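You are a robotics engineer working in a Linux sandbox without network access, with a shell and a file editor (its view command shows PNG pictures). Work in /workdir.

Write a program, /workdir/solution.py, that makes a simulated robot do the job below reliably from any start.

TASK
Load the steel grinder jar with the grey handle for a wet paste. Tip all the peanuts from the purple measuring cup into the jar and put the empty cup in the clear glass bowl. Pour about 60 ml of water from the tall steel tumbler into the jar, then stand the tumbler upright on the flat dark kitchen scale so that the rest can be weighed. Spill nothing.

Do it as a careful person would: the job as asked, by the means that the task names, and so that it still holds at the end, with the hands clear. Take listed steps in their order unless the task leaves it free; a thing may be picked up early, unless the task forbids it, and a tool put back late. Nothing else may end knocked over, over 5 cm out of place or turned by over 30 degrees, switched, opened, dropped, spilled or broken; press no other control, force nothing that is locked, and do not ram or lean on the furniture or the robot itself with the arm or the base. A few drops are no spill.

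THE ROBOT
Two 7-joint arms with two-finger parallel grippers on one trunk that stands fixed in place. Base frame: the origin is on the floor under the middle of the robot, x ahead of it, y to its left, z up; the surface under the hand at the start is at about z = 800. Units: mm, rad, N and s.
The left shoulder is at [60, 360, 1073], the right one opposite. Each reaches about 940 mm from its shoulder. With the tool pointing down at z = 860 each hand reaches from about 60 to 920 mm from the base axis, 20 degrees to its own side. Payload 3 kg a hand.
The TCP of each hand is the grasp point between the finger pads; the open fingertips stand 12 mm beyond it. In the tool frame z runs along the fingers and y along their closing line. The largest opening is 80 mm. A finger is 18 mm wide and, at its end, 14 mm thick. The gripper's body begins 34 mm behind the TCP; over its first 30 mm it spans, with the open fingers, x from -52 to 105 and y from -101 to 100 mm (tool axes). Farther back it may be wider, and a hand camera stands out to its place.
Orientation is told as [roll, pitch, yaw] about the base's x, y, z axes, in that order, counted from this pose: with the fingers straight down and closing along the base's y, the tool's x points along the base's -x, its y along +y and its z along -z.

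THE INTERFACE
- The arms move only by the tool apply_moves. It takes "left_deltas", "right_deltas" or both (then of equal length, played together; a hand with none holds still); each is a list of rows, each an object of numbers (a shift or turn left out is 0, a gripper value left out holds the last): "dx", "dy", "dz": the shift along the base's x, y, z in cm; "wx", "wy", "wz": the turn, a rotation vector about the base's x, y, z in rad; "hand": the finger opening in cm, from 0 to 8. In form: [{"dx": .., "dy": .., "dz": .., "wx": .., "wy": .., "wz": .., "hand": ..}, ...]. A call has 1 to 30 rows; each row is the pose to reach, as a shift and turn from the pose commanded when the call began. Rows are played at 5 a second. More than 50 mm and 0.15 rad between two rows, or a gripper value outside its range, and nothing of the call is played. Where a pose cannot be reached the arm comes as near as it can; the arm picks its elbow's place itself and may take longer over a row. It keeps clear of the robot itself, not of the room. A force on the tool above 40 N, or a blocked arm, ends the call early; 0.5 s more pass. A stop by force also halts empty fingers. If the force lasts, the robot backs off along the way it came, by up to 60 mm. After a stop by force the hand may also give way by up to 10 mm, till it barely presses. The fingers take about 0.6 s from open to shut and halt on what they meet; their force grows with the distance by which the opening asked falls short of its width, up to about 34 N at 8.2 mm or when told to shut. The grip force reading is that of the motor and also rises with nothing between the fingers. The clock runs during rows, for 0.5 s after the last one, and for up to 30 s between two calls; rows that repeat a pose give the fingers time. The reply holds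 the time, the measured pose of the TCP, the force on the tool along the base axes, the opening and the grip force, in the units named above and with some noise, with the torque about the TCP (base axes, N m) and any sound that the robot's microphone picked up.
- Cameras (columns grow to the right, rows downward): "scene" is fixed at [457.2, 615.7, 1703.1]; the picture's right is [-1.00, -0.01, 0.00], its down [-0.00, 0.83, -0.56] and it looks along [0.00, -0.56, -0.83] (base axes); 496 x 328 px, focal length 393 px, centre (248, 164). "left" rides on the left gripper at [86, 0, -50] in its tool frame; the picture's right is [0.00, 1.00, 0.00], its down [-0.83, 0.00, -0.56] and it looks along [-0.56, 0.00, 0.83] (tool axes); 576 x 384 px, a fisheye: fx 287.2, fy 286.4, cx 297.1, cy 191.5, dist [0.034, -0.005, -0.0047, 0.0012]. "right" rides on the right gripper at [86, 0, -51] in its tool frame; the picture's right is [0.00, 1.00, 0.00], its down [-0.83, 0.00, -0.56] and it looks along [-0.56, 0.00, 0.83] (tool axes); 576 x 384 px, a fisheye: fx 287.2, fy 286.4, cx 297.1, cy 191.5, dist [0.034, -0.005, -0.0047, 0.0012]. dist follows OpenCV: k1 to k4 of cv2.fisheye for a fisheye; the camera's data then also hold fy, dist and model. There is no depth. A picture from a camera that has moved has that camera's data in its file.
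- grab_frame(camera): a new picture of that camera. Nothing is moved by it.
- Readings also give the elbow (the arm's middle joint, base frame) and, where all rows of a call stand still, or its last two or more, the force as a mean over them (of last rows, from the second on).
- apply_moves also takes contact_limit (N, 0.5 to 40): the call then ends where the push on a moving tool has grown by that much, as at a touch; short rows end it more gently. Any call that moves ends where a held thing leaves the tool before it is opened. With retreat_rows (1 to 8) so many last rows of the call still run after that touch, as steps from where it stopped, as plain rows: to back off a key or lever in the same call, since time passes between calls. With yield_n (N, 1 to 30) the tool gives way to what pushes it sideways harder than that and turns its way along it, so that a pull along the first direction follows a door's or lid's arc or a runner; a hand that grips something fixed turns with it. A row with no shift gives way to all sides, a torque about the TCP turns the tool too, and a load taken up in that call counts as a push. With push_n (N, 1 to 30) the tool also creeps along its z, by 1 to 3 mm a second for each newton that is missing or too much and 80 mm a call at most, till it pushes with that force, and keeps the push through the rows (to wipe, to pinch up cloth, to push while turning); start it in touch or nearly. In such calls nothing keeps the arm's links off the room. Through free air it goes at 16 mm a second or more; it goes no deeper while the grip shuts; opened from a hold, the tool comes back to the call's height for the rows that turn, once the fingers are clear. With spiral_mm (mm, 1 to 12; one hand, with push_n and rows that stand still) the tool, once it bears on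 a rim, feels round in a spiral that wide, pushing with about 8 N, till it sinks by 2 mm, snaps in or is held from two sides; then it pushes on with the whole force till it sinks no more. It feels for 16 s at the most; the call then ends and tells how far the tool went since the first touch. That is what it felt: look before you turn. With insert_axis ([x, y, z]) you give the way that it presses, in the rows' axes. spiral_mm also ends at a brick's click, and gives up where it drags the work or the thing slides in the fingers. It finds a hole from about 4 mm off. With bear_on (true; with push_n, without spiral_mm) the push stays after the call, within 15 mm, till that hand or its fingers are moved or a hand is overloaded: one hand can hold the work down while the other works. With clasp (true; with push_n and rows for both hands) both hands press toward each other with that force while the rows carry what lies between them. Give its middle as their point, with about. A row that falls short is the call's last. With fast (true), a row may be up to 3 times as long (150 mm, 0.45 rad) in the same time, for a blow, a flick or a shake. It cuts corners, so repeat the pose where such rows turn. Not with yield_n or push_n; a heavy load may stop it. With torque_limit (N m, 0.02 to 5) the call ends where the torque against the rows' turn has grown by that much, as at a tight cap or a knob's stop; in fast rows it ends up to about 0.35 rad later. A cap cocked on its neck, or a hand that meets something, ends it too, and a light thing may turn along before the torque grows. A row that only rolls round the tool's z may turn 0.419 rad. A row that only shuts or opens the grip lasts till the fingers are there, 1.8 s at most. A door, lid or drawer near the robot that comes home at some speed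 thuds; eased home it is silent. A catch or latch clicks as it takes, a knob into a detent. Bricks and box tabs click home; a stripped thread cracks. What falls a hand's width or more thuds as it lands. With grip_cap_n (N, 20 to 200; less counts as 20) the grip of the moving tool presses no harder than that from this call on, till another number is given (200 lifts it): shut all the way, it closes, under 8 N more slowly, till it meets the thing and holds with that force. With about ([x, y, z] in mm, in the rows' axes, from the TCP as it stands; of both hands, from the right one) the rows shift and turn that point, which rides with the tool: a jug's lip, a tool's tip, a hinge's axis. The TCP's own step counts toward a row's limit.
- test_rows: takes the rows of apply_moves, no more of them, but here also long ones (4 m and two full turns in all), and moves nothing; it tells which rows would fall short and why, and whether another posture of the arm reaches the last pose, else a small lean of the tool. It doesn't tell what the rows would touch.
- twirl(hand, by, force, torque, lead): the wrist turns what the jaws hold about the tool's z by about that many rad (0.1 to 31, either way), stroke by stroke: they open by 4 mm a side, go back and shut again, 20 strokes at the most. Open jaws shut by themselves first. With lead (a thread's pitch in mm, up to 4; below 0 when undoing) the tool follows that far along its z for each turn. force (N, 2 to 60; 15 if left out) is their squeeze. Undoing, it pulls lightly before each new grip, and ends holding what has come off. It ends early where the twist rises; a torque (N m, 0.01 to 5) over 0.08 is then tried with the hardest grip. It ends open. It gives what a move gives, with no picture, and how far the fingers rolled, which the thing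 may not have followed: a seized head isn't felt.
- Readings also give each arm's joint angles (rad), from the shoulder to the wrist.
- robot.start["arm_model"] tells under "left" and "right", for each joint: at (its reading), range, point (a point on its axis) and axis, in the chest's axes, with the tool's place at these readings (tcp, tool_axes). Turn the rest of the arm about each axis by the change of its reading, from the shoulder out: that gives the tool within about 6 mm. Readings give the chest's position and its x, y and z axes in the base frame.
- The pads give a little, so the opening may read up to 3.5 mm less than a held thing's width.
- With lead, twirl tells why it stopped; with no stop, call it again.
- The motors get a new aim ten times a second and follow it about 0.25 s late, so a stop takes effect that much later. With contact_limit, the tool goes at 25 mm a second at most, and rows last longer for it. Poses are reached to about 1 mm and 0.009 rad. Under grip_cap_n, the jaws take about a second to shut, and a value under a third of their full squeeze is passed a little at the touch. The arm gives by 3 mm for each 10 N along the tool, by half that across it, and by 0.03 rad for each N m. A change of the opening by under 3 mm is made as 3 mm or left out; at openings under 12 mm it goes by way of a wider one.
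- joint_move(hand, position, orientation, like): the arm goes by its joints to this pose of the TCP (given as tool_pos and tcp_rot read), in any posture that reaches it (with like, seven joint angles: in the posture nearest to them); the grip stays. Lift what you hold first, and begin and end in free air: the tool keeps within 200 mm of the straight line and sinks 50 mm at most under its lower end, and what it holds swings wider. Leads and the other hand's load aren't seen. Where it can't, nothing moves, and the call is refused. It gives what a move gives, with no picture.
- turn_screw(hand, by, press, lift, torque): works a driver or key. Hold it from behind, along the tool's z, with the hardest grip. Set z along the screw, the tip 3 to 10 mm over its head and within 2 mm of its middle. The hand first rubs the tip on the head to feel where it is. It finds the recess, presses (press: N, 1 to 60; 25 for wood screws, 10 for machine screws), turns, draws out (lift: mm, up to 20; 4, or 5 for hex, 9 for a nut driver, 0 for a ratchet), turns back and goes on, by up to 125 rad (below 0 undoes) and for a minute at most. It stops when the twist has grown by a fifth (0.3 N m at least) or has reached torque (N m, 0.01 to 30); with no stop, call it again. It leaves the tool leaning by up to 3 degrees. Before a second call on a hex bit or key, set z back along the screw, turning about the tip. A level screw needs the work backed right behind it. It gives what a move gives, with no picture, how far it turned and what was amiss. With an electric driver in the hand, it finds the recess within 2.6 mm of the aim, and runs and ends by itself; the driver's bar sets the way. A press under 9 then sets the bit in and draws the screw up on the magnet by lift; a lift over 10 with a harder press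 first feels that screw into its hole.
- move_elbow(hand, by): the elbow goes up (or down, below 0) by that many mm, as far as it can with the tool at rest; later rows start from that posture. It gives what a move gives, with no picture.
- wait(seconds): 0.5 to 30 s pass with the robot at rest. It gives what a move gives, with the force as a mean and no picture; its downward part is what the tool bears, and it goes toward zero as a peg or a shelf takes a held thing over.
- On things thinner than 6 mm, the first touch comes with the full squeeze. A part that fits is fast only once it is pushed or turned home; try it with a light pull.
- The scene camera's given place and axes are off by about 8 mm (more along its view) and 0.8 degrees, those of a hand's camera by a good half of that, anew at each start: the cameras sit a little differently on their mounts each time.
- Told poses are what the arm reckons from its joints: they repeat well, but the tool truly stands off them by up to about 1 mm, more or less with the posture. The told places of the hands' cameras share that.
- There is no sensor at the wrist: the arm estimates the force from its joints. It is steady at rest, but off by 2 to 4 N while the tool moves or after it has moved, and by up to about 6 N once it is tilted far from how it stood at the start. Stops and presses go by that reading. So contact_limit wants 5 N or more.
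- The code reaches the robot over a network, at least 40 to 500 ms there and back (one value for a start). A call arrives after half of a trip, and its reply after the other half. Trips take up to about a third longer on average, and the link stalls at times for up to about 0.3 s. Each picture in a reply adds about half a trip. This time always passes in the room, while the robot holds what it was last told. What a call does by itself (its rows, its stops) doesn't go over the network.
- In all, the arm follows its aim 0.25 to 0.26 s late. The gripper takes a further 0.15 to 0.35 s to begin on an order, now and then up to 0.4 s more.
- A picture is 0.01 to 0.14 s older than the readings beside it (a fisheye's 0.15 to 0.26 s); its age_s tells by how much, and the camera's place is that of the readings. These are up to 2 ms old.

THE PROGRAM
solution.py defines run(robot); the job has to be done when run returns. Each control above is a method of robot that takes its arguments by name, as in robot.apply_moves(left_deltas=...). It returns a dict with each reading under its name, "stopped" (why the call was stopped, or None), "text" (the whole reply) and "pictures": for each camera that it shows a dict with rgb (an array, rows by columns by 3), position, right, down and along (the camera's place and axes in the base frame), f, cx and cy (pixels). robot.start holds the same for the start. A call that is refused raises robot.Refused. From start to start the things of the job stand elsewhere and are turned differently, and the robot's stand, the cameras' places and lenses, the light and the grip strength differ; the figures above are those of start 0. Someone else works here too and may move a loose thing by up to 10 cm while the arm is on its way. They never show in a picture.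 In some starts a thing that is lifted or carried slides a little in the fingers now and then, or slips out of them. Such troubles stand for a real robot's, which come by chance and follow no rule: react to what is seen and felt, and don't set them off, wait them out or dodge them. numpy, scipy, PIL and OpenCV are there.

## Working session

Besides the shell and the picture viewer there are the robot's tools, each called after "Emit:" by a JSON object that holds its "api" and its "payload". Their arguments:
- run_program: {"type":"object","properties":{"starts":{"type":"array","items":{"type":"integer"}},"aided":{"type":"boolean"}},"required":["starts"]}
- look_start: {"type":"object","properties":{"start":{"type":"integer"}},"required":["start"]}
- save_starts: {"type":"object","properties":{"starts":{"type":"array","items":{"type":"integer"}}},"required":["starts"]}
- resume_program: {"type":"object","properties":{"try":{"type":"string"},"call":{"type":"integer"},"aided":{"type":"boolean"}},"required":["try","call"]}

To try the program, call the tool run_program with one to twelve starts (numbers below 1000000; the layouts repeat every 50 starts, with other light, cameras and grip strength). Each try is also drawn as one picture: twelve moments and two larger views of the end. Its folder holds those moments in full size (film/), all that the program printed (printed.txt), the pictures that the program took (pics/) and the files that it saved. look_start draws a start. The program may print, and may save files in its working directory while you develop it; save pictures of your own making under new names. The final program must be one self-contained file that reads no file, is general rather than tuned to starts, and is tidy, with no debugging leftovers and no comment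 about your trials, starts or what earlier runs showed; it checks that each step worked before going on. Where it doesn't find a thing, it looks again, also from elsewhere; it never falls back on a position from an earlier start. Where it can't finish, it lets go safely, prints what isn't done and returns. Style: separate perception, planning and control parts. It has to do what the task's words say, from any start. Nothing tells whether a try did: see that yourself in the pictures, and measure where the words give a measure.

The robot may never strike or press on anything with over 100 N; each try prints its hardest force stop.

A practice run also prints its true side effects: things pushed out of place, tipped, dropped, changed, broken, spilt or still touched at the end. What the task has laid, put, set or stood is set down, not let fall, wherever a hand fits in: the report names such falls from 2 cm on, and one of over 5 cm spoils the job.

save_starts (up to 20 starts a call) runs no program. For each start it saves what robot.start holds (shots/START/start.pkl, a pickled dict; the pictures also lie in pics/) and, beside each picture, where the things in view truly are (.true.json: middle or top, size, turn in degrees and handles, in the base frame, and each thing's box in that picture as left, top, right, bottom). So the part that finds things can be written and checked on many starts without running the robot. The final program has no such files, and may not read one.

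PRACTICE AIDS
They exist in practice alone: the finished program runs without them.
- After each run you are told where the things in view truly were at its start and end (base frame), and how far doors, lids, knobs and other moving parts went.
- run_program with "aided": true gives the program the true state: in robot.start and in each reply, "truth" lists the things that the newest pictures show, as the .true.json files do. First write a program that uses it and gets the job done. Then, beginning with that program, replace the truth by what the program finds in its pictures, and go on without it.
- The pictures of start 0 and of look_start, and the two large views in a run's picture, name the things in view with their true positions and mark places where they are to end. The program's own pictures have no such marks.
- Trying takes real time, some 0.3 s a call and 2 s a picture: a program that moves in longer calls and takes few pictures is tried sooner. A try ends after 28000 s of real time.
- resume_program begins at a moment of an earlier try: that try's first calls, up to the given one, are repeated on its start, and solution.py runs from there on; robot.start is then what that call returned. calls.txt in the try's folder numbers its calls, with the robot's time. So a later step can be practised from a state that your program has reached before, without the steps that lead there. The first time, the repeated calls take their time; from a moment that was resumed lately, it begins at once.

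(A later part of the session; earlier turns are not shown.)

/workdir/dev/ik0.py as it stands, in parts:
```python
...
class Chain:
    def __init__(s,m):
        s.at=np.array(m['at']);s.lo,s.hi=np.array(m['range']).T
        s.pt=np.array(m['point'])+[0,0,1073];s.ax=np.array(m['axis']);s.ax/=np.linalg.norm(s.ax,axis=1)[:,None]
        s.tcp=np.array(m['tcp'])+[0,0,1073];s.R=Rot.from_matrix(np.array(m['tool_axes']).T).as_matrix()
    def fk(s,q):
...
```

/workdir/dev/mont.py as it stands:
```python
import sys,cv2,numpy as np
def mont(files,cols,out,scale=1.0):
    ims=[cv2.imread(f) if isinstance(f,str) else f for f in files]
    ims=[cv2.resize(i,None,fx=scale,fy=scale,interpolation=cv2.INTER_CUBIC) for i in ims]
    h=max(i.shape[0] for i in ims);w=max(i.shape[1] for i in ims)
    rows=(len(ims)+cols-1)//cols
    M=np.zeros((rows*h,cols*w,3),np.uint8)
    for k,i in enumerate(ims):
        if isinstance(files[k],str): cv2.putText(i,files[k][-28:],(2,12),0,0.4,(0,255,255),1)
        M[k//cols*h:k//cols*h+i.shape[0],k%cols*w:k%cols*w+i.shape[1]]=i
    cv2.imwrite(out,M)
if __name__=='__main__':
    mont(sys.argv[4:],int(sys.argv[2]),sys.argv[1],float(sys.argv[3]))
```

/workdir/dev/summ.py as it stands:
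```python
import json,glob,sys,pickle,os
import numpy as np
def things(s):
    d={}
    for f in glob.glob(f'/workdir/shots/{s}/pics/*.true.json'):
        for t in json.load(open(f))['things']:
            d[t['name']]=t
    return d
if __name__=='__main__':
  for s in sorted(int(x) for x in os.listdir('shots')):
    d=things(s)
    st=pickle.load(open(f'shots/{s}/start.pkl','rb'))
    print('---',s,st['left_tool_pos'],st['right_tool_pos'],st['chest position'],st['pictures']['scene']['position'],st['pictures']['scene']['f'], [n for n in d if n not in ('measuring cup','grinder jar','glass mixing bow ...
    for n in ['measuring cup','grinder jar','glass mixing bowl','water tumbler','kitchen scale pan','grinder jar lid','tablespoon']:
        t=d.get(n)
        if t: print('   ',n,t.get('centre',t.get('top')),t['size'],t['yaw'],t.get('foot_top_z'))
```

View /tmp/m1.png

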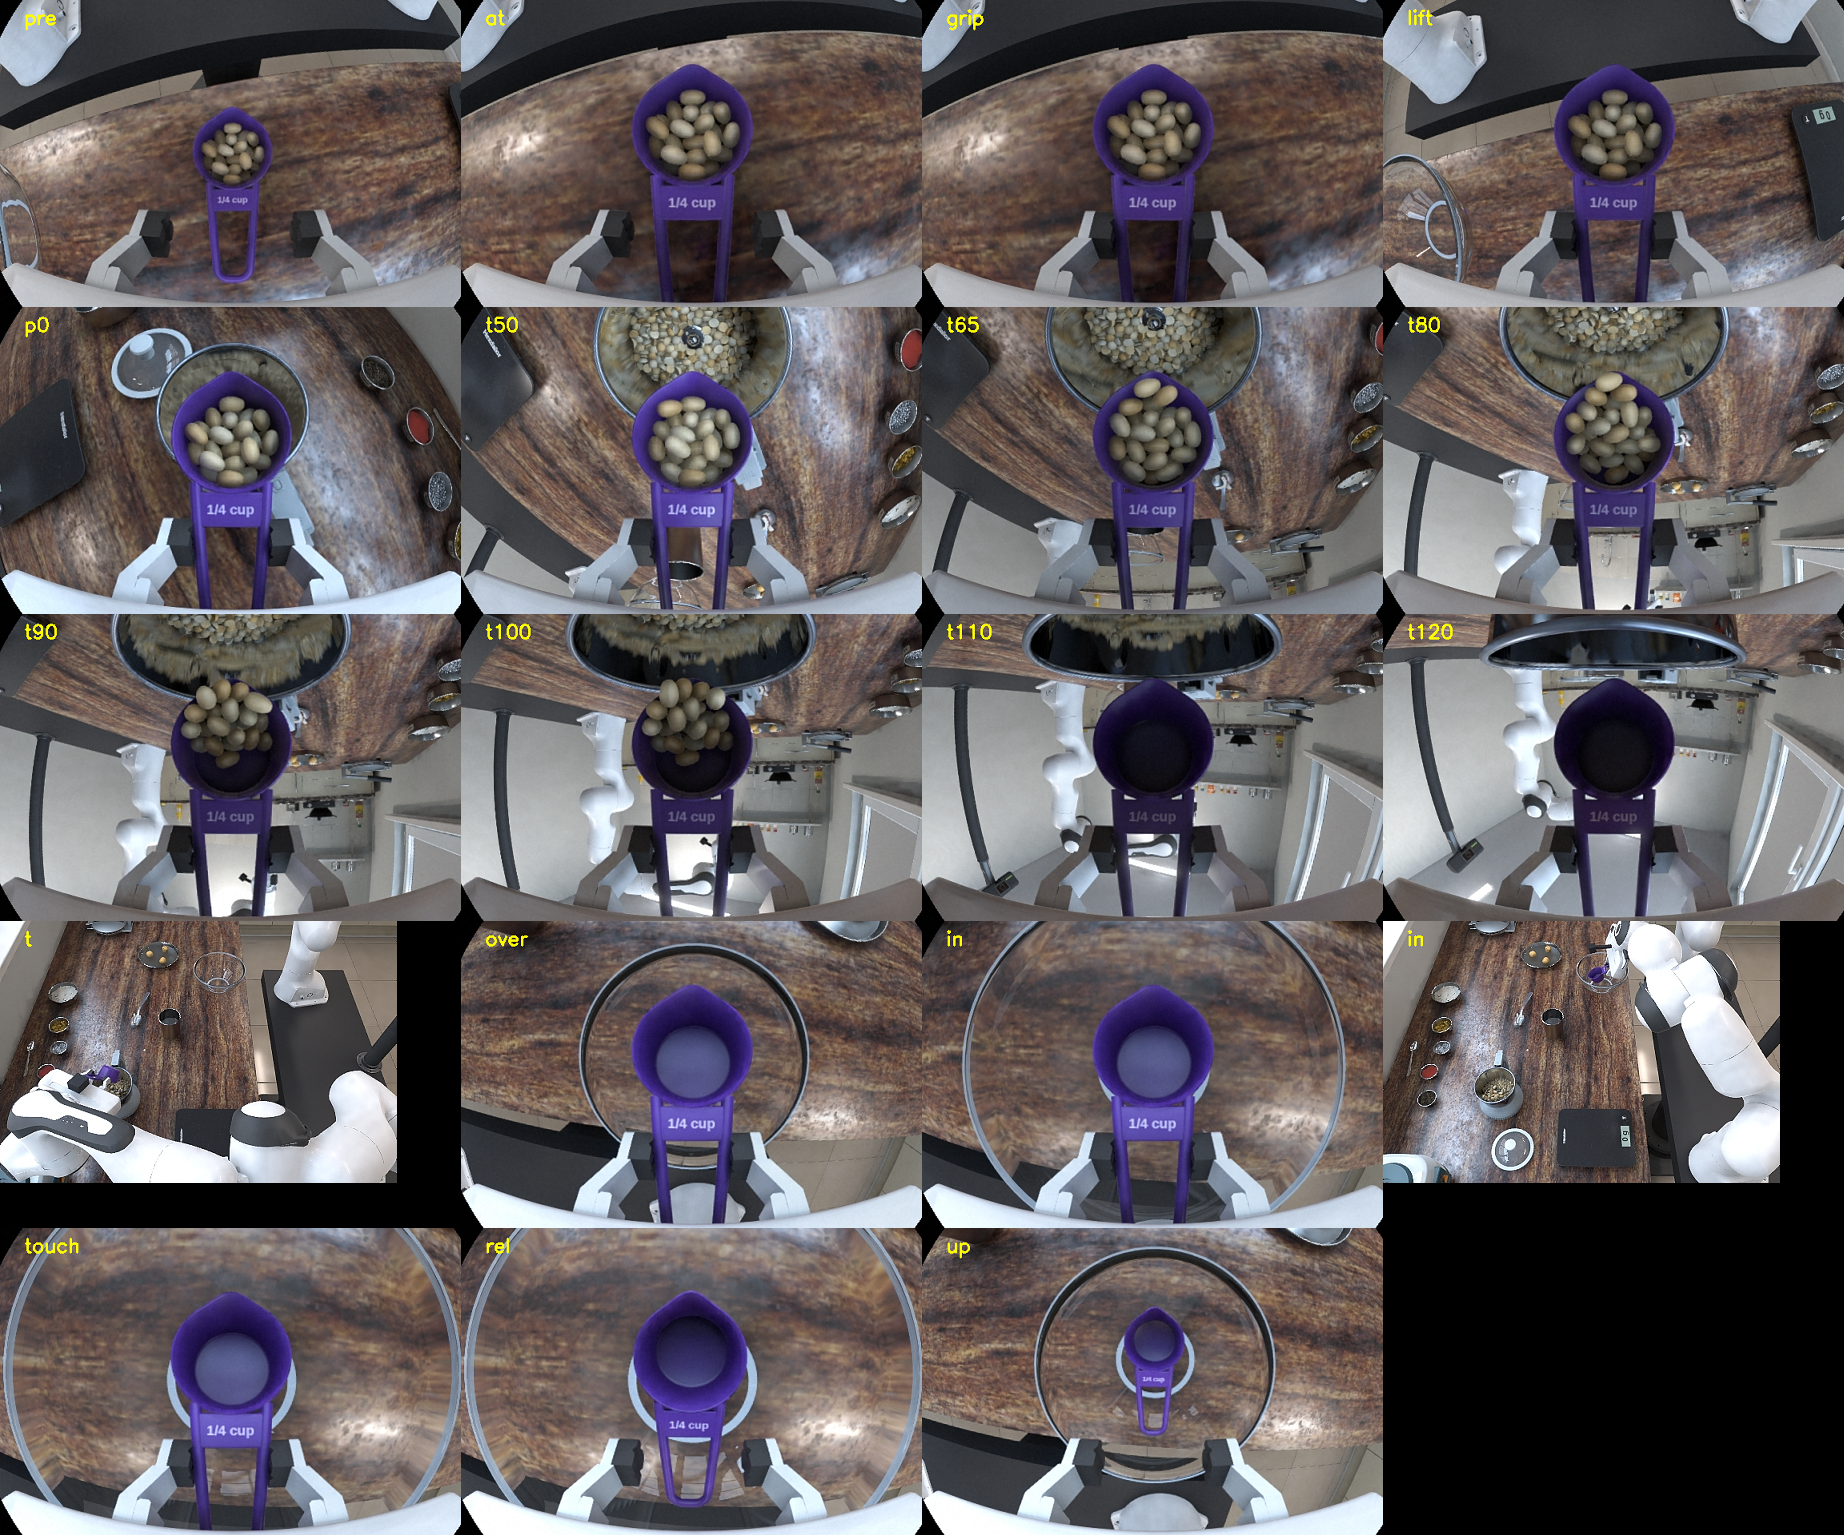

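```bash
mkdir -p /workdir/src; cd /workdir; cat > src/a_geometry.py <<'E'
"""Load the grinder jar: peanuts from the measuring cup, then 60 ml of water from the tumbler.

Geometry    poses, and the shapes of the hand and of the things
Perception  camera calibration, finding the things, the pose of a held vessel, its contents
Planning    arm model, clearances, and the choice of arm, grasp, pour and set-down
Control     motions of the arms, and the steps of the job with their checks

Lengths are in mm, angles in rad, volumes in ml. A pose is a 4 x 4 matrix in the base frame.
"""
from dataclasses import dataclass
from itertools import combinations, product

import cv2
import numpy as np
from scipy import ndimage
from scipy.optimize import brentq, least_squares
from scipy.spatial.transform import Rotation

# ======================================================================================
# Geometry
# ======================================================================================

DEG = np.pi / 180
TABLE = 800.0
DOSE = 60.0


def shift(x=0.0, y=0.0, z=0.0):
    """Translations; like the rotations below it takes numbers or arrays of them."""
    offset = np.stack(np.broadcast_arrays(x, y, z), -1)
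    pose = np.tile(np.eye(4), offset.shape[:-1] + (1, 1))
    pose[..., :3, 3] = offset
    return pose


def plane_turn(angle, i, j):
    pose = np.tile(np.eye(4), np.shape(angle) + (1, 1))
    pose[..., i, i] = pose[..., j, j] = np.cos(angle)
    pose[..., j, i] = np.sin(angle)
    pose[..., i, j] = -np.sin(angle)
    return pose


def turn_y(angle):
    return plane_turn(angle, 2, 0)


def turn_z(angle):
    return plane_turn(angle, 0, 1)


def twist(values):
    """The pose given by a shift and a rotation vector."""
    pose = shift(*values[:3])
    pose[:3, :3] = Rotation.from_rotvec(values[3:]).as_matrix()
    return pose


def apply(pose, points):
    return points @ np.swapaxes(pose[..., :3, :3], -1, -2) + pose[..., None, :3, 3]


def difference(start, end):
    """Shift and rotation vector, in the base's axes, that lead from one pose to another."""
    turn = Rotation.from_matrix(end[:3, :3] @ start[:3, :3].T).as_rotvec()
    return end[:3, 3] - start[:3, 3], turn


def blend(start, end, share):
    move, turn = difference(start, end)
    pose = shift(*(start[:3, 3] + share * move))
    pose[:3, :3] = Rotation.from_rotvec(share * turn).as_matrix() @ start[:3, :3]
    return pose


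def distance(a, b):
    return float(np.linalg.norm(a[:3, 3] - b[:3, 3]))


def heading(pose):
    return np.arctan2(-pose[..., 0, 1], pose[..., 1, 1])


def wrap(angle):
    return (angle + np.pi) % (2 * np.pi) - np.pi


def standing(x, y, yaw=0.0):
    """The pose of a thing that stands on the table."""
    return shift(x, y, TABLE) @ turn_z(yaw)


def leaning(lean):
    """The tool pointing down and by `lean` toward +x, with its camera on the +x side."""
    return turn_y(-lean) @ np.diag([1.0, -1.0, -1.0, 1.0])


def ring(radius, z, count):
    angle = np.arange(count) * 2 * np.pi / count
    return np.stack([radius * np.cos(angle), radius * np.sin(angle), np.full(count, z)], -1)


def lattice(xs, ys, zs):
    return np.array(list(product(xs, ys, zs)), float)


# Each thing's frame lies on its axis, at its foot. The cup's spout and the jar's handle point
# along +x, the cup's handle and the scale's display lie toward -x.
RIM = {  # radius and height of the middle of the rim
    "cup": (29.0, 35.0), "tumbler": (35.3, 94.2), "jar": (56.0, 102.0), "bowl": (94.5, 87.0)}
HANDLE_HEIGHT = 31.0
SCALE_HALF = (110.0, 85.0)
SCALE_HEIGHT = 18.0
PAN_OFFSET = 18.0
BOWL_FLOOR = 5.5
CUP_FOOT = 24.0

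SURFACE = {
    "jar": np.vstack([ring(58, 104, 72), ring(55, 80, 24), ring(53, 55, 24), ring(64, 28, 24),
                      lattice(range(60, 115, 9), (-14, 0, 14), (112,)),
                      lattice((75, 105), (-14, 14), (30, 50, 70, 90))]),
    "tumbler": np.vstack([ring(36, 95, 36), ring(35, 70, 18), ring(34, 45, 18), ring(33, 20, 18)]),
    "bowl": np.vstack([ring(96.5, 88, 90), ring(93, 89, 90), ring(91, 62, 45), ring(79, 36, 36),
                       ring(60, 14, 24)]),
    "cup": np.vstack([ring(30, 35, 18), lattice(range(-97, -30, 13), (-17, 17), (34,))]),
    "scale": lattice(range(-110, 111, 20), range(-85, 86, 17), (SCALE_HEIGHT,)),
}
FOOTPRINT = {  # upright cylinders that enclose a thing: place along its x, radius, height
    "jar": [(0, 66, 104), (88, 30, 112)], "tumbler": [(0, 36, 95)], "bowl": [(0, 97, 89)],
    "cup": [(0, 33, 35), (-48, 22, 35), (-80, 20, 35)], "scale": []}


def hand_boxes(opening):
    """Lower and upper corners of the boxes that make up the hand, in the tool frame."""
    gap = opening / 2
    return np.array([
        [(-9, gap, -10), (9, gap + 15, 12)], [(-9, -gap - 15, -10), (9, -gap, 12)],
        [(-11, gap, -34), (11, gap + 27, -10)], [(-11, -gap - 27, -34), (11, -gap, -10)],
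        [(-21, -101, -66), (21, 101, -34)], [(-30, -103, -110), (30, 103, -66)],
        [(-52, -24, -84), (-21, 24, -35)], [(30, -10, -110), (80, 10, -60)],
        [(72, -17, -82), (113, 17, -39)], [(-50, -50, -160), (70, 50, -110)]], float)


def box_corners(boxes):
    return np.array([lattice(*box.T) for box in boxes])

E
cat > src/c_planning.py <<'E'

# ======================================================================================
# Planning
# ======================================================================================

CARRY_HEIGHT = TABLE + 140.0  # of a vessel's foot: above everything that it passes over
CLUTTER_TOP = TABLE + 60.0  # dishes that take no part in the job are lower than this
FULL_TILT = {"cup": 120 * DEG, "tumbler": 80 * DEG}
OPENING = {"cup": 58.0, "tumbler": 80.0}
HELD_WIDTH = {"cup": 34.0, "tumbler": 70.5}
STRETCHED = 0.47  # elbow angle of the straight arm


class Chain:
    """Kinematics of one arm, for many postures at once."""

    def __init__(self, model, chest):
        self.reference = np.array(model["at"])
        self.low, self.high = np.array(model["range"]).T
        self.points = apply(chest, np.array(model["point"]))
        axes = np.array(model["axis"]) @ chest[:3, :3].T
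        self.axes = axes / np.linalg.norm(axes, axis=1, keepdims=True)
        self.skew = np.array([np.cross(np.eye(3), axis) for axis in self.axes])
        tool_turn = Rotation.from_matrix(np.array(model["tool_axes"]).T).as_rotvec()
        self.tool = chest @ twist(np.r_[model["tcp"], tool_turn])
        self.shoulder = self.points[0]
        self.side = np.sign(self.shoulder[1])

    def forward(self, q):
        """Tool poses, and points on and directions of the joint axes."""
        angle = (q - self.reference)[..., None, None]
        turns = np.eye(3) + np.sin(angle) * self.skew + (1 - np.cos(angle)) * (self.skew @ self.skew)
        links = np.tile(np.eye(4), (len(q), 7, 1, 1))
        links[..., :3, :3] = turns
        links[..., :3, 3] = self.points - np.einsum("njab,jb->nja", turns, self.points)
        for j in range(1, 7):
            links[:, j] = links[:, j - 1] @ links[:, j]
        points = np.einsum("njab,jb->nja", links[..., :3, :3], self.points) + links[..., :3, 3]
        axes = np.einsum("njab,jb->nja", links[..., :3, :3], self.axes)
        return links[:, 6] @ self.tool, points, axes

    def step(self, q, goals):
        """The least change of the joints toward the goals, as the robot itself makes it."""
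        tool, points, axes = self.forward(q)
        turn = Rotation.from_matrix(goals[:, :3, :3] @ tool[:, :3, :3].transpose(0, 2, 1)).as_rotvec()
        error = np.hstack([(goals[:, :3, 3] - tool[:, :3, 3]) / 1000, turn])
        columns = np.concatenate([np.cross(axes, tool[:, None, :3, 3] - points) / 1000, axes], 2)
        normal = columns.transpose(0, 2, 1) @ columns + 5e-5 * np.eye(6)
        change = (columns @ np.linalg.solve(normal, error[..., None]))[..., 0]
        change /= np.maximum(1, np.abs(change).max(1, keepdims=True) / 0.5)
        return q + change, np.linalg.norm(error * [1000, 1000, 1000, 200, 200, 200], axis=1)

    def wrist_turn(self, poses):
        """About where the last joint stands when the tool has the heading of these poses."""
        reach = poses[..., :2, 3] - self.shoulder[:2]
        turn = self.side * (heading(poses) - np.arctan2(reach[..., 1], reach[..., 0]))
        middle = (self.low[6] + self.high[6]) / 2
        return middle + wrap(turn - middle)

    def solve(self, goals, swing=0.0):
        """Postures with the elbow up, and swung aside, that reach the goals, and their misses."""
        reach = goals[:, :2, 3] - self.shoulder[:2]
        q = np.tile([0.0, 0.3, 0.0, 1.9, 0.0, 1.0, 0.0], (len(goals), 1))
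        q[:, 0] = -self.side * np.arctan2(reach[:, 1], reach[:, 0]) - swing
        q[:, 2] = swing
        q[:, 6] = self.wrist_turn(goals)
        for _ in range(16):
            q, miss = self.step(np.clip(q, self.low, self.high), goals)
        return q, miss

    def spheres(self, q):
        """Centres and radii of spheres that cover the wrist, the forearm and the elbow."""
        tool, points, axes = self.forward(q)
        tcp, along = tool[:, :3, 3], tool[:, :3, 2]
        elbow, wrist, across = points[:, 3], points[:, 5], axes[:, 5]
        centres = [tcp - 135 * along, tcp - 185 * along, tcp - 235 * along, wrist,
                   wrist + 70 * across, wrist - 70 * across,
                   0.7 * wrist + 0.3 * elbow, 0.35 * wrist + 0.65 * elbow, elbow]
        return np.stack(centres, 1), np.array([50.0, 52, 52, 62, 52, 52, 75, 70, 95])


def shortfall(value, least, ample):
    """A cost that is 0 from `ample` on, rises to 1 at `least`, and is infinite below that."""
    return np.where(value < least, np.inf, np.clip((ample - value) / (ample - least), 0, 1) ** 2)


def cylinder_gap(points, centre, radius, top):
    out = np.linalg.norm(points[..., :2] - centre, axis=-1) - radius
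    up = points[..., 2] - top
    return np.hypot(np.maximum(out, 0), np.maximum(up, 0)) + np.minimum(np.maximum(out, up), 0)


def surface_points(things, without):
    return np.vstack([apply(pose, SURFACE[name]) for name, pose in things.items()
                      if name not in without])


def least_gap(poses, points, gap_of, within):
    """For each pose the least gap between the points and a shape that rides on the pose."""
    flat = poses.reshape(-1, 4, 4)
    near = np.linalg.norm(points - flat[:, None, :3, 3], axis=-1) < within
    gaps = np.full(near.shape, 60.0)
    gaps[near] = gap_of(apply(np.linalg.inv(flat), points)[near].T.astype(np.float32))
    return gaps.min(1).reshape(poses.shape[:-2])


def hand_gap(tools, opening, points):
    boxes = hand_boxes(opening).astype(np.float32)[..., None]

    def gap_of(local):
        return np.sqrt(np.min([((local - np.clip(local, low, high)) ** 2).sum(0)
                               for low, high in boxes], 0))

    over_table = apply(tools, box_corners(boxes).reshape(-1, 3))[..., 2].min(-1) - TABLE
    return np.minimum(least_gap(tools, points, gap_of, 190), 2 * over_table - 10)


def vessel_gap(name, poses, points):
    radius, height = RIM[name]

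    def gap_of(local):
        out = np.maximum(np.hypot(local[0], local[1]) - radius, 0)
        return np.hypot(out, local[2] - np.clip(local[2], 0, height))

    return least_gap(poses, points, gap_of, height + 70)


def raised(poses, height=CARRY_HEIGHT):
    """A vessel upright at a height, over where these poses have it."""
    return shift(poses[..., 0, 3], poses[..., 1, 3], height) @ turn_z(heading(poses))


def straight(starts, ends, count):
    """Poses from start to end (the start left out) that keep the end's orientation."""
    share = np.linspace(0, 1, count + 1)[1:, None]
    path = np.repeat(ends[..., None, :, :], count, -3)
    path[..., :3, 3] += (1 - share) * (starts - ends)[..., None, :3, 3]
    return path


def pour_poses(name, jar, way, tilts):
    """Poses of a vessel that is tilted with its lip over the jar.

    A way holds the direction of the pour, the place of the lip on the rim, and extra height.
    """
    radius, height = RIM[name]
    direction, lip, extra = np.moveaxis(np.asarray(way, float), -1, 0)[..., None]
    before_middle = {"cup": 8.0, "tumbler": 20.0}[name]
    overhang = RIM["jar"][0] + 2 - before_middle
    sine, cosine = np.maximum(np.sin(tilts), 1e-3), np.maximum(np.cos(tilts), 0)
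    over_rim = np.minimum((overhang * cosine + 9) / np.where(cosine > 0, sine, 1), height * cosine + 14)
    return (shift(jar[0, 3], jar[1, 3], TABLE + RIM["jar"][1] + 2 + over_rim + extra)
            @ turn_z(direction) @ shift(-before_middle) @ turn_y(tilts)
            @ shift(-radius, 0, -height) @ turn_z(-lip))


@dataclass
class Options:
    """Alternatives for one step: the vessel's path from carrying height on, and a cost."""
    paths: np.ndarray
    costs: np.ndarray
    ways: np.ndarray

    @classmethod
    def viable(cls, paths, costs, ways):
        keep = np.isfinite(costs)
        return cls(paths[keep], costs[keep], ways[keep])


@dataclass
class Route:
    """How a held vessel is brought to a step, and the step itself."""
    cost: float
    transit: np.ndarray
    path: np.ndarray
    way: np.ndarray
    posture: np.ndarray  # at the end of the transit


@dataclass
class Pick:
    cost: float
    side: str
    vessel: np.ndarray
    grip: np.ndarray  # the tool's pose in the vessel's frame
    posture: np.ndarray


def grasp_options(name, things):
    """Pairs of vessel pose and grip whose hand is clear of the other things, with a cost."""
    if name == "cup":
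        choices = [(things[name], shift(-back, 0, HANDLE_HEIGHT - 1) @ leaning(lean * DEG), cost)
                   for lean, back, cost in [(44, 60, 0), (44, 78, 0.4), (34, 56, 0.1), (34, 78, 0.5),
                                            (22, 50, 0.4), (22, 78, 0.8), (10, 50, 0.8),
                                            (10, 78, 1.2), (-5, 50, 1.2), (-5, 78, 1.6)]]
    else:
        grip = shift(-2, 0, 83) @ leaning(33 * DEG)
        choices = [(standing(*things[name][:2, 3], yaw * DEG), grip, 0) for yaw in range(0, 360, 15)]
    vessels, grips, costs = map(np.array, zip(*choices))
    tools = straight(raised(vessels), vessels, 7) @ grips[:, None]
    gaps = hand_gap(tools, OPENING[name], surface_points(things, [name])).min(1)
    costs = costs + 3 * shortfall(gaps, 4, 25)
    keep = np.isfinite(costs)
    return vessels[keep], grips[keep], costs[keep]


def pour_options(name, grip, things, full_tilt):
    ways = lattice(np.arange(0, 360, 15) * DEG, np.arange(-60, 61, 20) * DEG, [0])
    if name == "tumbler":
        ways[:, 1] *= 0.75
    tilts = np.linspace(0, full_tilt, 13)
    points = surface_points(things, [name, "scale"])
    costs = np.full(len(ways), np.inf)
    for extra in (0, 10, 20):
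        todo = np.flatnonzero(costs > extra / 15)
        trial = ways[todo] * [1, 1, 0] + [0, 0, extra]
        poses = pour_poses(name, things["jar"], trial, tilts)
        cost = (extra / 15 + shortfall(vessel_gap(name, poses, points).min(1), 6, 9)
                + 1.5 * shortfall(hand_gap(poses @ grip, HELD_WIDTH[name], points).min(1), 5, 16))
        better = cost < costs[todo]
        costs[todo[better]], ways[todo[better]] = cost[better], trial[better]
    costs += (ways[:, 1] / {"cup": 50 * DEG, "tumbler": 30 * DEG}[name]) ** 2
    poses = pour_poses(name, things["jar"], ways, tilts)
    return Options.viable(np.concatenate([raised(poses[:, :1]), poses], 1), costs, ways)


def set_down_options(name, grip, things, ends, costs, ignored=()):
    """Options that lower a vessel straight down to one of the given poses."""
    tops = raised(ends)
    above = shift(z=CARRY_HEIGHT - ends[:, 2, 3]) @ ends
    halfway = np.array([blend(top, end, 0.5) for top, end in zip(tops, above)])
    paths = np.concatenate([np.stack([tops, halfway, above], 1), straight(above, ends, 5)], 1)
    points = surface_points(things, [name, *ignored])
    gaps = hand_gap(paths[:, -3:] @ grip, OPENING[name], points).min(1)
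    return Options.viable(paths, costs + shortfall(gaps, 3, 12), ends)


def goal_options(name, grip, things):
    """The tumbler stands on the pan; the cup is set into the bowl on the front of its foot."""
    yaws = np.arange(0, 360, 15) * DEG
    if name == "tumbler":
        pan = things["scale"] @ shift(PAN_OFFSET, 0, SCALE_HEIGHT)
        return set_down_options(name, grip, things, pan @ turn_z(yaws), np.zeros(len(yaws)))
    yaw, dip = lattice(yaws, np.arange(18, 43, 4) * DEG, [0]).T[:2]
    ends = things["bowl"] @ turn_z(yaw) @ shift(43, 0, BOWL_FLOOR) @ turn_y(dip) @ shift(-CUP_FOOT)
    return set_down_options(name, grip, things, ends, (dip / (30 * DEG)) ** 2)


def table_options(name, grip, things, spot):
    """A vessel stands on a free spot of the table, turned any way that leaves it clear."""
    ends = standing(*spot[:2, 3], heading(spot) + np.arange(0, 360, 15) * DEG)
    own = apply(ends, SURFACE[name])
    gaps = np.min([cylinder_gap(own, (pose @ shift(x))[:2, 3], radius, TABLE + height).min(1)
                   for other, pose in things.items() if other != name
                   for x, radius, height in FOOTPRINT[other]], 0)
    costs = shortfall(gaps, 8, 30)
    costs[0] = min(costs[0], 1)
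    return set_down_options(name, grip, things, ends, costs)


class Planner:
    """Weighs whole motions by playing them on the arm model."""

    def __init__(self, chains):
        self.chains = chains
        self.rest = {side: chain.solve(self.rest_pose(chain)[None])[0][0]
                     for side, chain in chains.items()}
        self.resting_spheres = {side: chain.spheres(self.rest[side][None])
                                for side, chain in chains.items()}

    @staticmethod
    def rest_pose(chain):
        return shift(330, 620 * chain.side, TABLE + 420) @ turn_z(np.pi + 0.75 * chain.side) @ leaning(0)

    def arm_gap(self, side, q, things):
        """The least gap between the arm's links and the room or the rest of the robot."""
        centres, radii = self.chains[side].spheres(q)
        gaps = centres[..., 2] - CLUTTER_TOP
        for name, pose in things.items():
            for x, radius, height in FOOTPRINT[name]:
                middle = (pose @ shift(x))[:2, 3]
                gaps = np.minimum(gaps, cylinder_gap(centres, middle, radius, TABLE + height))
        for other, chain in self.chains.items():
            column = cylinder_gap(centres, chain.shoulder[:2], 110, chain.shoulder[2] + 60)
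            gaps[:, :6] = np.minimum(gaps, column)[:, :6]
            if other != side:
                others, sizes = self.resting_spheres[other]
                apart = np.linalg.norm(centres[:, :, None] - others[:, None], axis=-1) - sizes - 30
                gaps = np.minimum(gaps, apart.min(2))
        return (gaps - radii).min(1)

    def play(self, side, q, tools, things, slack=1.0):
        """Follow a tool path from each posture; gives the last postures and the costs."""
        chain = self.chains[side]
        q = np.array(np.broadcast_to(q, (len(tools), 7)))
        worst, travel = np.zeros(len(q)), np.zeros(len(q))
        for goals in tools.swapaxes(0, 1):
            live = np.flatnonzero(np.isfinite(worst))
            if not len(live):
                break
            new = q[live]
            for _ in range(3):
                new, miss = chain.step(new, goals[live])
            jump = np.abs(new - q[live])
            margin = np.minimum(new - chain.low, chain.high - new).min(1)
            cost = (shortfall(-miss, -3, -2) + shortfall(-jump[:, :6].max(1), -0.6, -0.25)
                    + 2 * shortfall(margin, 0.02 + 0.06 * slack, 0.35)
                    + 3 * shortfall(new[:, 3] - STRETCHED, 0.1 + 0.15 * slack, 0.75)
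                    + 2 * shortfall(self.arm_gap(side, new, things), 8 * slack, 50))
            worst[live] = np.maximum(worst[live], cost)
            travel[live] += np.linalg.norm(jump, axis=1)
            q[live] = new
        return q, worst + 0.1 * travel

    def transits(self, side, q, start, ends, detour):
        """Upright carries; with a detour the vessel is turned at an easy distance from the shoulder."""
        chain = self.chains[side]
        here, there = start[:2, 3] - chain.shoulder[:2], ends[:, :2, 3] - chain.shoulder[:2]
        sweep = wrap(np.arctan2(there[:, 1], there[:, 0]) - np.arctan2(here[1], here[0]))
        expected = sweep + chain.side * (chain.wrist_turn(ends @ leaning(0)) - q[6])
        turn = expected + wrap(heading(ends) - heading(start) - expected)
        share = np.linspace(0, 1, 21)[1:]
        middle = (here + there) / 2
        if detour:
            middle *= 540 / np.linalg.norm(middle, axis=1, keepdims=True)
        knots = (0, 0.25, 0.75, 1) if detour else (0, 0.5, 0.5, 1)
        weights = [np.interp(share, knots, w)[:, None] for w in ((1, 0, 0, 0), (0, 1, 1, 0), (0, 0, 0, 1))]
        place = (chain.shoulder[:2] + weights[0] * here + weights[1] * middle[:, None]
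                 + weights[2] * there[:, None])
        turned = np.interp(share, knots, (0, 0.05, 0.95, 1)) if detour else share
        return (shift(place[..., 0], place[..., 1], CARRY_HEIGHT)
                @ turn_z(heading(start) + turn[:, None] * turned))

    def routes(self, side, q, start, grip, options, things, slack=1.0):
        """The feasible routes to the options for a vessel at carrying height, the best first."""
        if not len(options.costs):
            return []
        transits = np.concatenate([self.transits(side, q, start, options.paths[:, 0], detour)
                                   for detour in (False, True)])
        which = np.tile(np.arange(len(options.costs)), 2)
        postures, costs = self.play(side, q, transits @ grip, things, slack)
        costs += options.costs[which] + np.repeat([0, 0.2], len(options.costs))
        live = np.isfinite(costs)
        costs[live] += self.play(side, postures[live], options.paths[which[live], 1:] @ grip,
                                 things, slack)[1]
        return [Route(costs[k], transits[k], options.paths[which[k]], options.ways[which[k]], postures[k])
                for k in np.argsort(costs) if np.isfinite(costs[k])]

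    def picks(self, name, things, sides, slack=1.0):
        """The feasible ways to pick a vessel up, the best first."""
        vessels, grips, costs = grasp_options(name, things)
        found = []
        for side, swing in product(sides if len(costs) else (), (0.0, 0.6, -0.6)):
            tops = raised(vessels)
            postures, miss = self.chains[side].solve(tops @ grips, swing)
            descents = straight(tops, vessels, 4) @ grips[:, None]
            total = costs + self.play(side, postures, descents, things, slack)[1] + 0.2 * abs(swing)
            found += [Pick(total[k], side, vessels[k], grips[k], postures[k])
                      for k in np.flatnonzero(np.isfinite(total) & (miss < 1))]
        return sorted(found, key=lambda pick: pick.cost)

E
cat > dev/lib.py <<'E'
import sys,pickle,time,glob,json,os
sys.path.insert(0,'/workdir/dev')
os.environ['OMP_NUM_THREADS']='1';os.environ['OPENBLAS_NUM_THREADS']='1'
for f in sorted(glob.glob('/workdir/src/[a-d]_*.py')): exec(compile(open(f).read(),f,'exec'))
np.set_printoptions(precision=2,suppress=True,linewidth=200)
import summ
from mont import mont
def truth_things(d):
    T={}
    if 'measuring cup' in d: t=d['measuring cup'];T['cup']=standing(*t['centre'][:2],(t['yaw']+180)*DEG)@shift(33)
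    if 'grinder jar' in d: t=d['grinder jar'];T['jar']=standing(*t['centre'][:2],(t['yaw']+180)*DEG)@shift(-23)
    if 'glass mixing bowl' in d: T['bowl']=standing(*d['glass mixing bowl']['centre'][:2])
    if 'water tumbler' in d: T['tumbler']=standing(*d['water tumbler']['centre'][:2])
    if 'kitchen scale pan' in d: t=d['kitchen scale pan'];T['scale']=standing(*t['top'][:2],(t['yaw']+90)*DEG)@shift(-18)
    return T
def layout(s): return truth_things(summ.things(s))
def mkplanner(s=0):
    st=pickle.load(open(f'/workdir/shots/{s}/start.pkl','rb'))
    return Planner({k:Chain(v,shift(0,0,1073)) for k,v in st['arm_model'].items()})
E
cat > dev/tp.py <<'E'
from lib import *
P=mkplanner();print(P.rest)
for s in range(int(sys.argv[1]),int(sys.argv[2])):
    T=layout(s)
    for name in ('cup','tumbler'):
      cache={}
      for side in ('right','left'):
        if name=='tumbler' and side=='right': continue
        t0=time.time();best=None;bp=None
        picks=P.picks(name,T,[side])
        for pk in picks[:8 if name=='cup' else 3]:
            key=pk.grip.tobytes()
            if key not in cache: cache[key]=pour_options(name,pk.grip,T,FULL_TILT[name]),goal_options(name,pk.grip,T)
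            po,go=cache[key]
            r=P.routes(side,pk.posture,raised(pk.vessel),pk.grip,po,T)
            if not r: continue
            g=P.routes(side,r[0].posture,r[0].path[0],pk.grip,go,T)
            c=pk.cost+r[0].cost+(g[0].cost if g else 50)
            if best is None or c<best[0]: best=(c,pk,r[0],g[0] if g else None)
        if best:
            c,pk,r,g=best
            print(s,name,side,len(picks),'cost %.1f = %.1f+%.1f'%(c,pk.cost,r.cost),'L',pk.grip[0,3],'lean %.0f'%(np.arcsin(pk.grip[0,2])/DEG),'way',r.way/[DEG,DEG,1],g and 'dip %.0f yaw %.0f'%(np.arccos(g.way[2,2])/DEG,heading(g.way)/DEG),'%.1fs'%(time.time()-t0))
        else: print(s,name,side,len(picks),'NONE')
E
python3 dev/tp.py 0 10 > /tmp/a.txt 2>&1 & python3 dev/tp.py 10 20 > /tmp/b.txt 2>&1; wait; cat /tmp/a.txt /tmp/b.txt
```

```text
{'left': array([-0.77, -0.58, -0.  ,  2.25, -0.  ,  1.47, -0.02]), 'right': array([-0.77, -0.58, -0.  ,  2.25, -0.  ,  1.47, -0.02])}
Traceback (most recent call last):
  File "/workdir/dev/tp.py", line 10, in <module>
    picks=P.picks(name,T,[side])
  File "/workdir/src/c_planning.py", line 351, in picks
    vessels, grips, costs = grasp_options(name, things)
                            ~~~~~~~~~~~~~^^^^^^^^^^^^^^
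  File "/workdir/src/c_planning.py", line 201, in grasp_options
    gaps = hand_gap(tools, OPENING[name], surface_points(things, [name])).min(1)
           ~~~~~~~~^^^^^^^^^^^^^^^^^^^^^^^^^^^^^^^^^^^^^^^^^^^^^^^^^^^^^^
  File "/workdir/src/c_planning.py", line 114, in hand_gap
    over_table = apply(tools, box_corners(boxes).reshape(-1, 3))[..., 2].min(-1) - TABLE
                              ~~~~~~~~~~~^^^^^^^
  File "/workdir/src/a_geometry.py", line 145, in box_corners
    return np.array([lattice(*box.T) for box in boxes])
                     ~~~~~~~^^^^^^^^
TypeError: lattice() missing 2 required positional arguments: 'ys' and 'zs'
{'left': array([-0.77, -0.58, -0.  ,  2.25, -0.  ,  1.47, -0.02]), 'right': array([-0.77, -0.58, -0.  ,  2.25, -0.  ,  1.47, -0.02])}
Traceback (most recent call last):
  File "/workdir/dev/tp.py", line 10, in <module>
    picks=P.picks(name,T,[side])
  File "/workdir/src/c_planning.py", line 351, in picks
    vessels, grips, costs = grasp_options(name, things)
                            ~~~~~~~~~~~~~^^^^^^^^^^^^^^
  File "/workdir/src/c_planning.py", line 201, in grasp_options
    gaps = hand_gap(tools, OPENING[name], surface_points(things, [name])).min(1)
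           ~~~~~~~~^^^^^^^^^^^^^^^^^^^^^^^^^^^^^^^^^^^^^^^^^^^^^^^^^^^^^^
  File "/workdir/src/c_planning.py", line 114, in hand_gap
    over_table = apply(tools, box_corners(boxes).reshape(-1, 3))[..., 2].min(-1) - TABLE
                              ~~~~~~~~~~~^^^^^^^
  File "/workdir/src/a_geometry.py", line 145, in box_corners
    return np.array([lattice(*box.T) for box in boxes])
                     ~~~~~~~^^^^^^^^
TypeError: lattice() missing 2 required positional arguments: 'ys' and 'zs'
```

```bash
cd /workdir; sed -i 's/boxes = hand_boxes(opening).astype(np.float32)\[..., None\]/boxes = hand_boxes(opening).astype(np.float32)/; s/for low, high in boxes\], 0))/for low, high in boxes[..., None]], 0))/' src/c_planning.py
python3 dev/tp.py 0 10 > /tmp/a.txt 2>&1 & python3 dev/tp.py 10 20 > /tmp/b.txt 2>&1; wait; cat /tmp/a.txt /tmp/b.txt
```

```text
{'left': array([-0.77, -0.58, -0.  ,  2.25, -0.  ,  1.47, -0.02]), 'right': array([-0.77, -0.58, -0.  ,  2.25, -0.  ,  1.47, -0.02])}
0 cup right 21 NONE
0 cup left 21 NONE
0 tumbler left 62 cost 1.6 = 0.0+1.4 L -2.0 lean 33 way [45.  0. 10.] dip 0 yaw 90 2.2s
1 cup right 0 NONE
1 cup left 21 NONE
1 tumbler left 62 cost 1.5 = 0.0+1.3 L -2.0 lean 33 way [60.  0. 10.] dip 0 yaw 120 1.4s
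2 cup right 30 cost 4.1 = 0.8+0.7 L -56.0 lean 34 way [300. -20.   0.] dip 26 yaw 180 5.4s
2 cup left 23 cost 5.3 = 1.1+1.8 L -78.0 lean 22 way [75.  0.  0.] dip 18 yaw -75 0.6s
2 tumbler left 51 cost 2.0 = 0.0+1.8 L -2.0 lean 33 way [255.  15.  10.] dip 0 yaw -150 1.9s
3 cup right 30 cost 7.6 = 0.8+5.6 L -56.0 lean 34 way [300. -60.   0.] dip 26 yaw -150 6.4s
3 cup left 18 NONE
3 tumbler left 60 cost 2.0 = 0.0+1.7 L -2.0 lean 33 way [255.   0.  10.] dip 0 yaw -120 2.0s
4 cup right 19 NONE
4 cup left 21 cost 51.4 = 1.0+0.4 L -56.0 lean 34 way [75.  0.  0.] None 0.9s
4 tumbler left 48 cost 1.5 = 0.0+1.3 L -2.0 lean 33 way [75.  0. 10.] dip 0 yaw 120 1.9s
5 cup right 14 NONE
5 cup left 21 NONE
5 tumbler left 60 cost 2.4 = 0.0+2.2 L -2.0 lean 33 way [75. 30. 10.] dip 0 yaw 105 1.5s
6 cup right 30 cost 4.0 = 0.8+1.9 L -56.0 lean 34 way [285. -40.   0.] dip 26 yaw -105 4.8s
6 cup left 7 NONE
6 tumbler left 50 cost 3.8 = 0.0+3.5 L -2.0 lean 33 way [60. 30. 10.] dip 0 yaw 75 1.2s
7 cup right 30 cost 3.8 = 0.8+1.1 L -56.0 lean 34 way [300.   0.  10.] dip 26 yaw -135 4.5s
7 cup left 4 NONE
7 tumbler left 57 cost 2.4 = 0.0+2.1 L -2.0 lean 33 way [45.  0. 10.] dip 0 yaw 120 1.3s
8 cup right 9 NONE
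8 cup left 8 NONE
8 tumbler left 65 cost 1.5 = 0.0+1.3 L -2.0 lean 33 way [60.  0. 10.] dip 0 yaw 105 1.9s
9 cup right 10 NONE
9 cup left 30 cost 3.8 = 0.7+1.2 L -56.0 lean 34 way [75. 40.  0.] dip 22 yaw -60 5.0s
9 tumbler left 52 cost 2.5 = 0.0+2.2 L -2.0 lean 33 way [60. 30. 10.] dip 0 yaw 90 1.9s
{'left': array([-0.77, -0.58, -0.  ,  2.25, -0.  ,  1.47, -0.02]), 'right': array([-0.77, -0.58, -0.  ,  2.25, -0.  ,  1.47, -0.02])}
10 cup right 3 cost 5.2 = 3.3+0.7 L -78.0 lean 44 way [315. -20.   0.] dip 30 yaw -105 1.6s
10 cup left 3 cost 5.6 = 3.4+0.9 L -78.0 lean 44 way [45.  0.  0.] dip 30 yaw -15 1.1s
10 tumbler left 60 cost 1.6 = 0.0+1.4 L -2.0 lean 33 way [45.  0. 10.] dip 0 yaw 120 1.6s
11 cup right 30 cost 6.4 = 0.8+3.4 L -56.0 lean 34 way [120.  20.  10.] dip 26 yaw 180 4.5s
11 cup left 30 cost 7.0 = 0.8+2.5 L -56.0 lean 34 way [75. 40. 10.] dip 22 yaw -75 1.1s
11 tumbler left 62 cost 2.8 = 0.0+2.5 L -2.0 lean 33 way [60. 30. 10.] dip 0 yaw 120 1.3s
12 cup right 12 NONE
12 cup left 9 NONE
12 tumbler left 62 cost 3.0 = 0.0+2.7 L -2.0 lean 33 way [75. 30. 10.] dip 0 yaw 75 1.9s
13 cup right 0 NONE
13 cup left 0 NONE
13 tumbler left 61 cost 1.6 = 0.0+1.4 L -2.0 lean 33 way [45.  0. 10.] dip 0 yaw 120 1.6s
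14 cup right 18 NONE
14 cup left 4 NONE
14 tumbler left 55 cost 1.6 = 0.0+1.4 L -2.0 lean 33 way [60.  0. 10.] dip 0 yaw 120 2.3s
15 cup right 30 cost 4.5 = 0.7+2.5 L -56.0 lean 34 way [300. -40.  20.] dip 26 yaw 165 5.8s
15 cup left 30 cost 51.3 = 0.7+0.6 L -56.0 lean 34 way [60. 20.  0.] None 1.9s
15 tumbler left 36 cost 1.5 = 0.0+1.2 L -2.0 lean 33 way [60.  0. 10.] dip 0 yaw 120 1.5s
16 cup right 30 cost 4.1 = 0.8+1.2 L -56.0 lean 34 way [300. -40.   0.] dip 26 yaw -150 4.6s
16 cup left 30 cost 3.0 = 0.7+0.5 L -56.0 lean 34 way [75.  0.  0.] dip 26 yaw -60 1.4s
16 tumbler left 62 cost 1.6 = 0.0+1.4 L -2.0 lean 33 way [60.  0. 10.] dip 0 yaw 120 2.1s
17 cup right 12 NONE
17 cup left 30 cost 3.0 = 0.8+0.3 L -56.0 lean 34 way [45.  0.  0.] dip 22 yaw -60 2.6s
17 tumbler left 58 cost 1.6 = 0.0+1.4 L -2.0 lean 33 way [60.  0. 10.] dip 0 yaw 120 1.4s
18 cup right 0 NONE
18 cup left 0 NONE
18 tumbler left 64 cost 1.7 = 0.0+1.4 L -2.0 lean 33 way [60.  0. 10.] dip 0 yaw 120 1.3s
19 cup right 30 NONE
19 cup left 30 cost 2.4 = 0.8+0.5 L -56.0 lean 34 way [75.  0.  0.] dip 26 yaw -30 1.6s
19 tumbler left 60 cost 1.5 = 0.0+1.3 L -2.0 lean 33 way [75.  0. 10.] dip 0 yaw 135 1.4s
```

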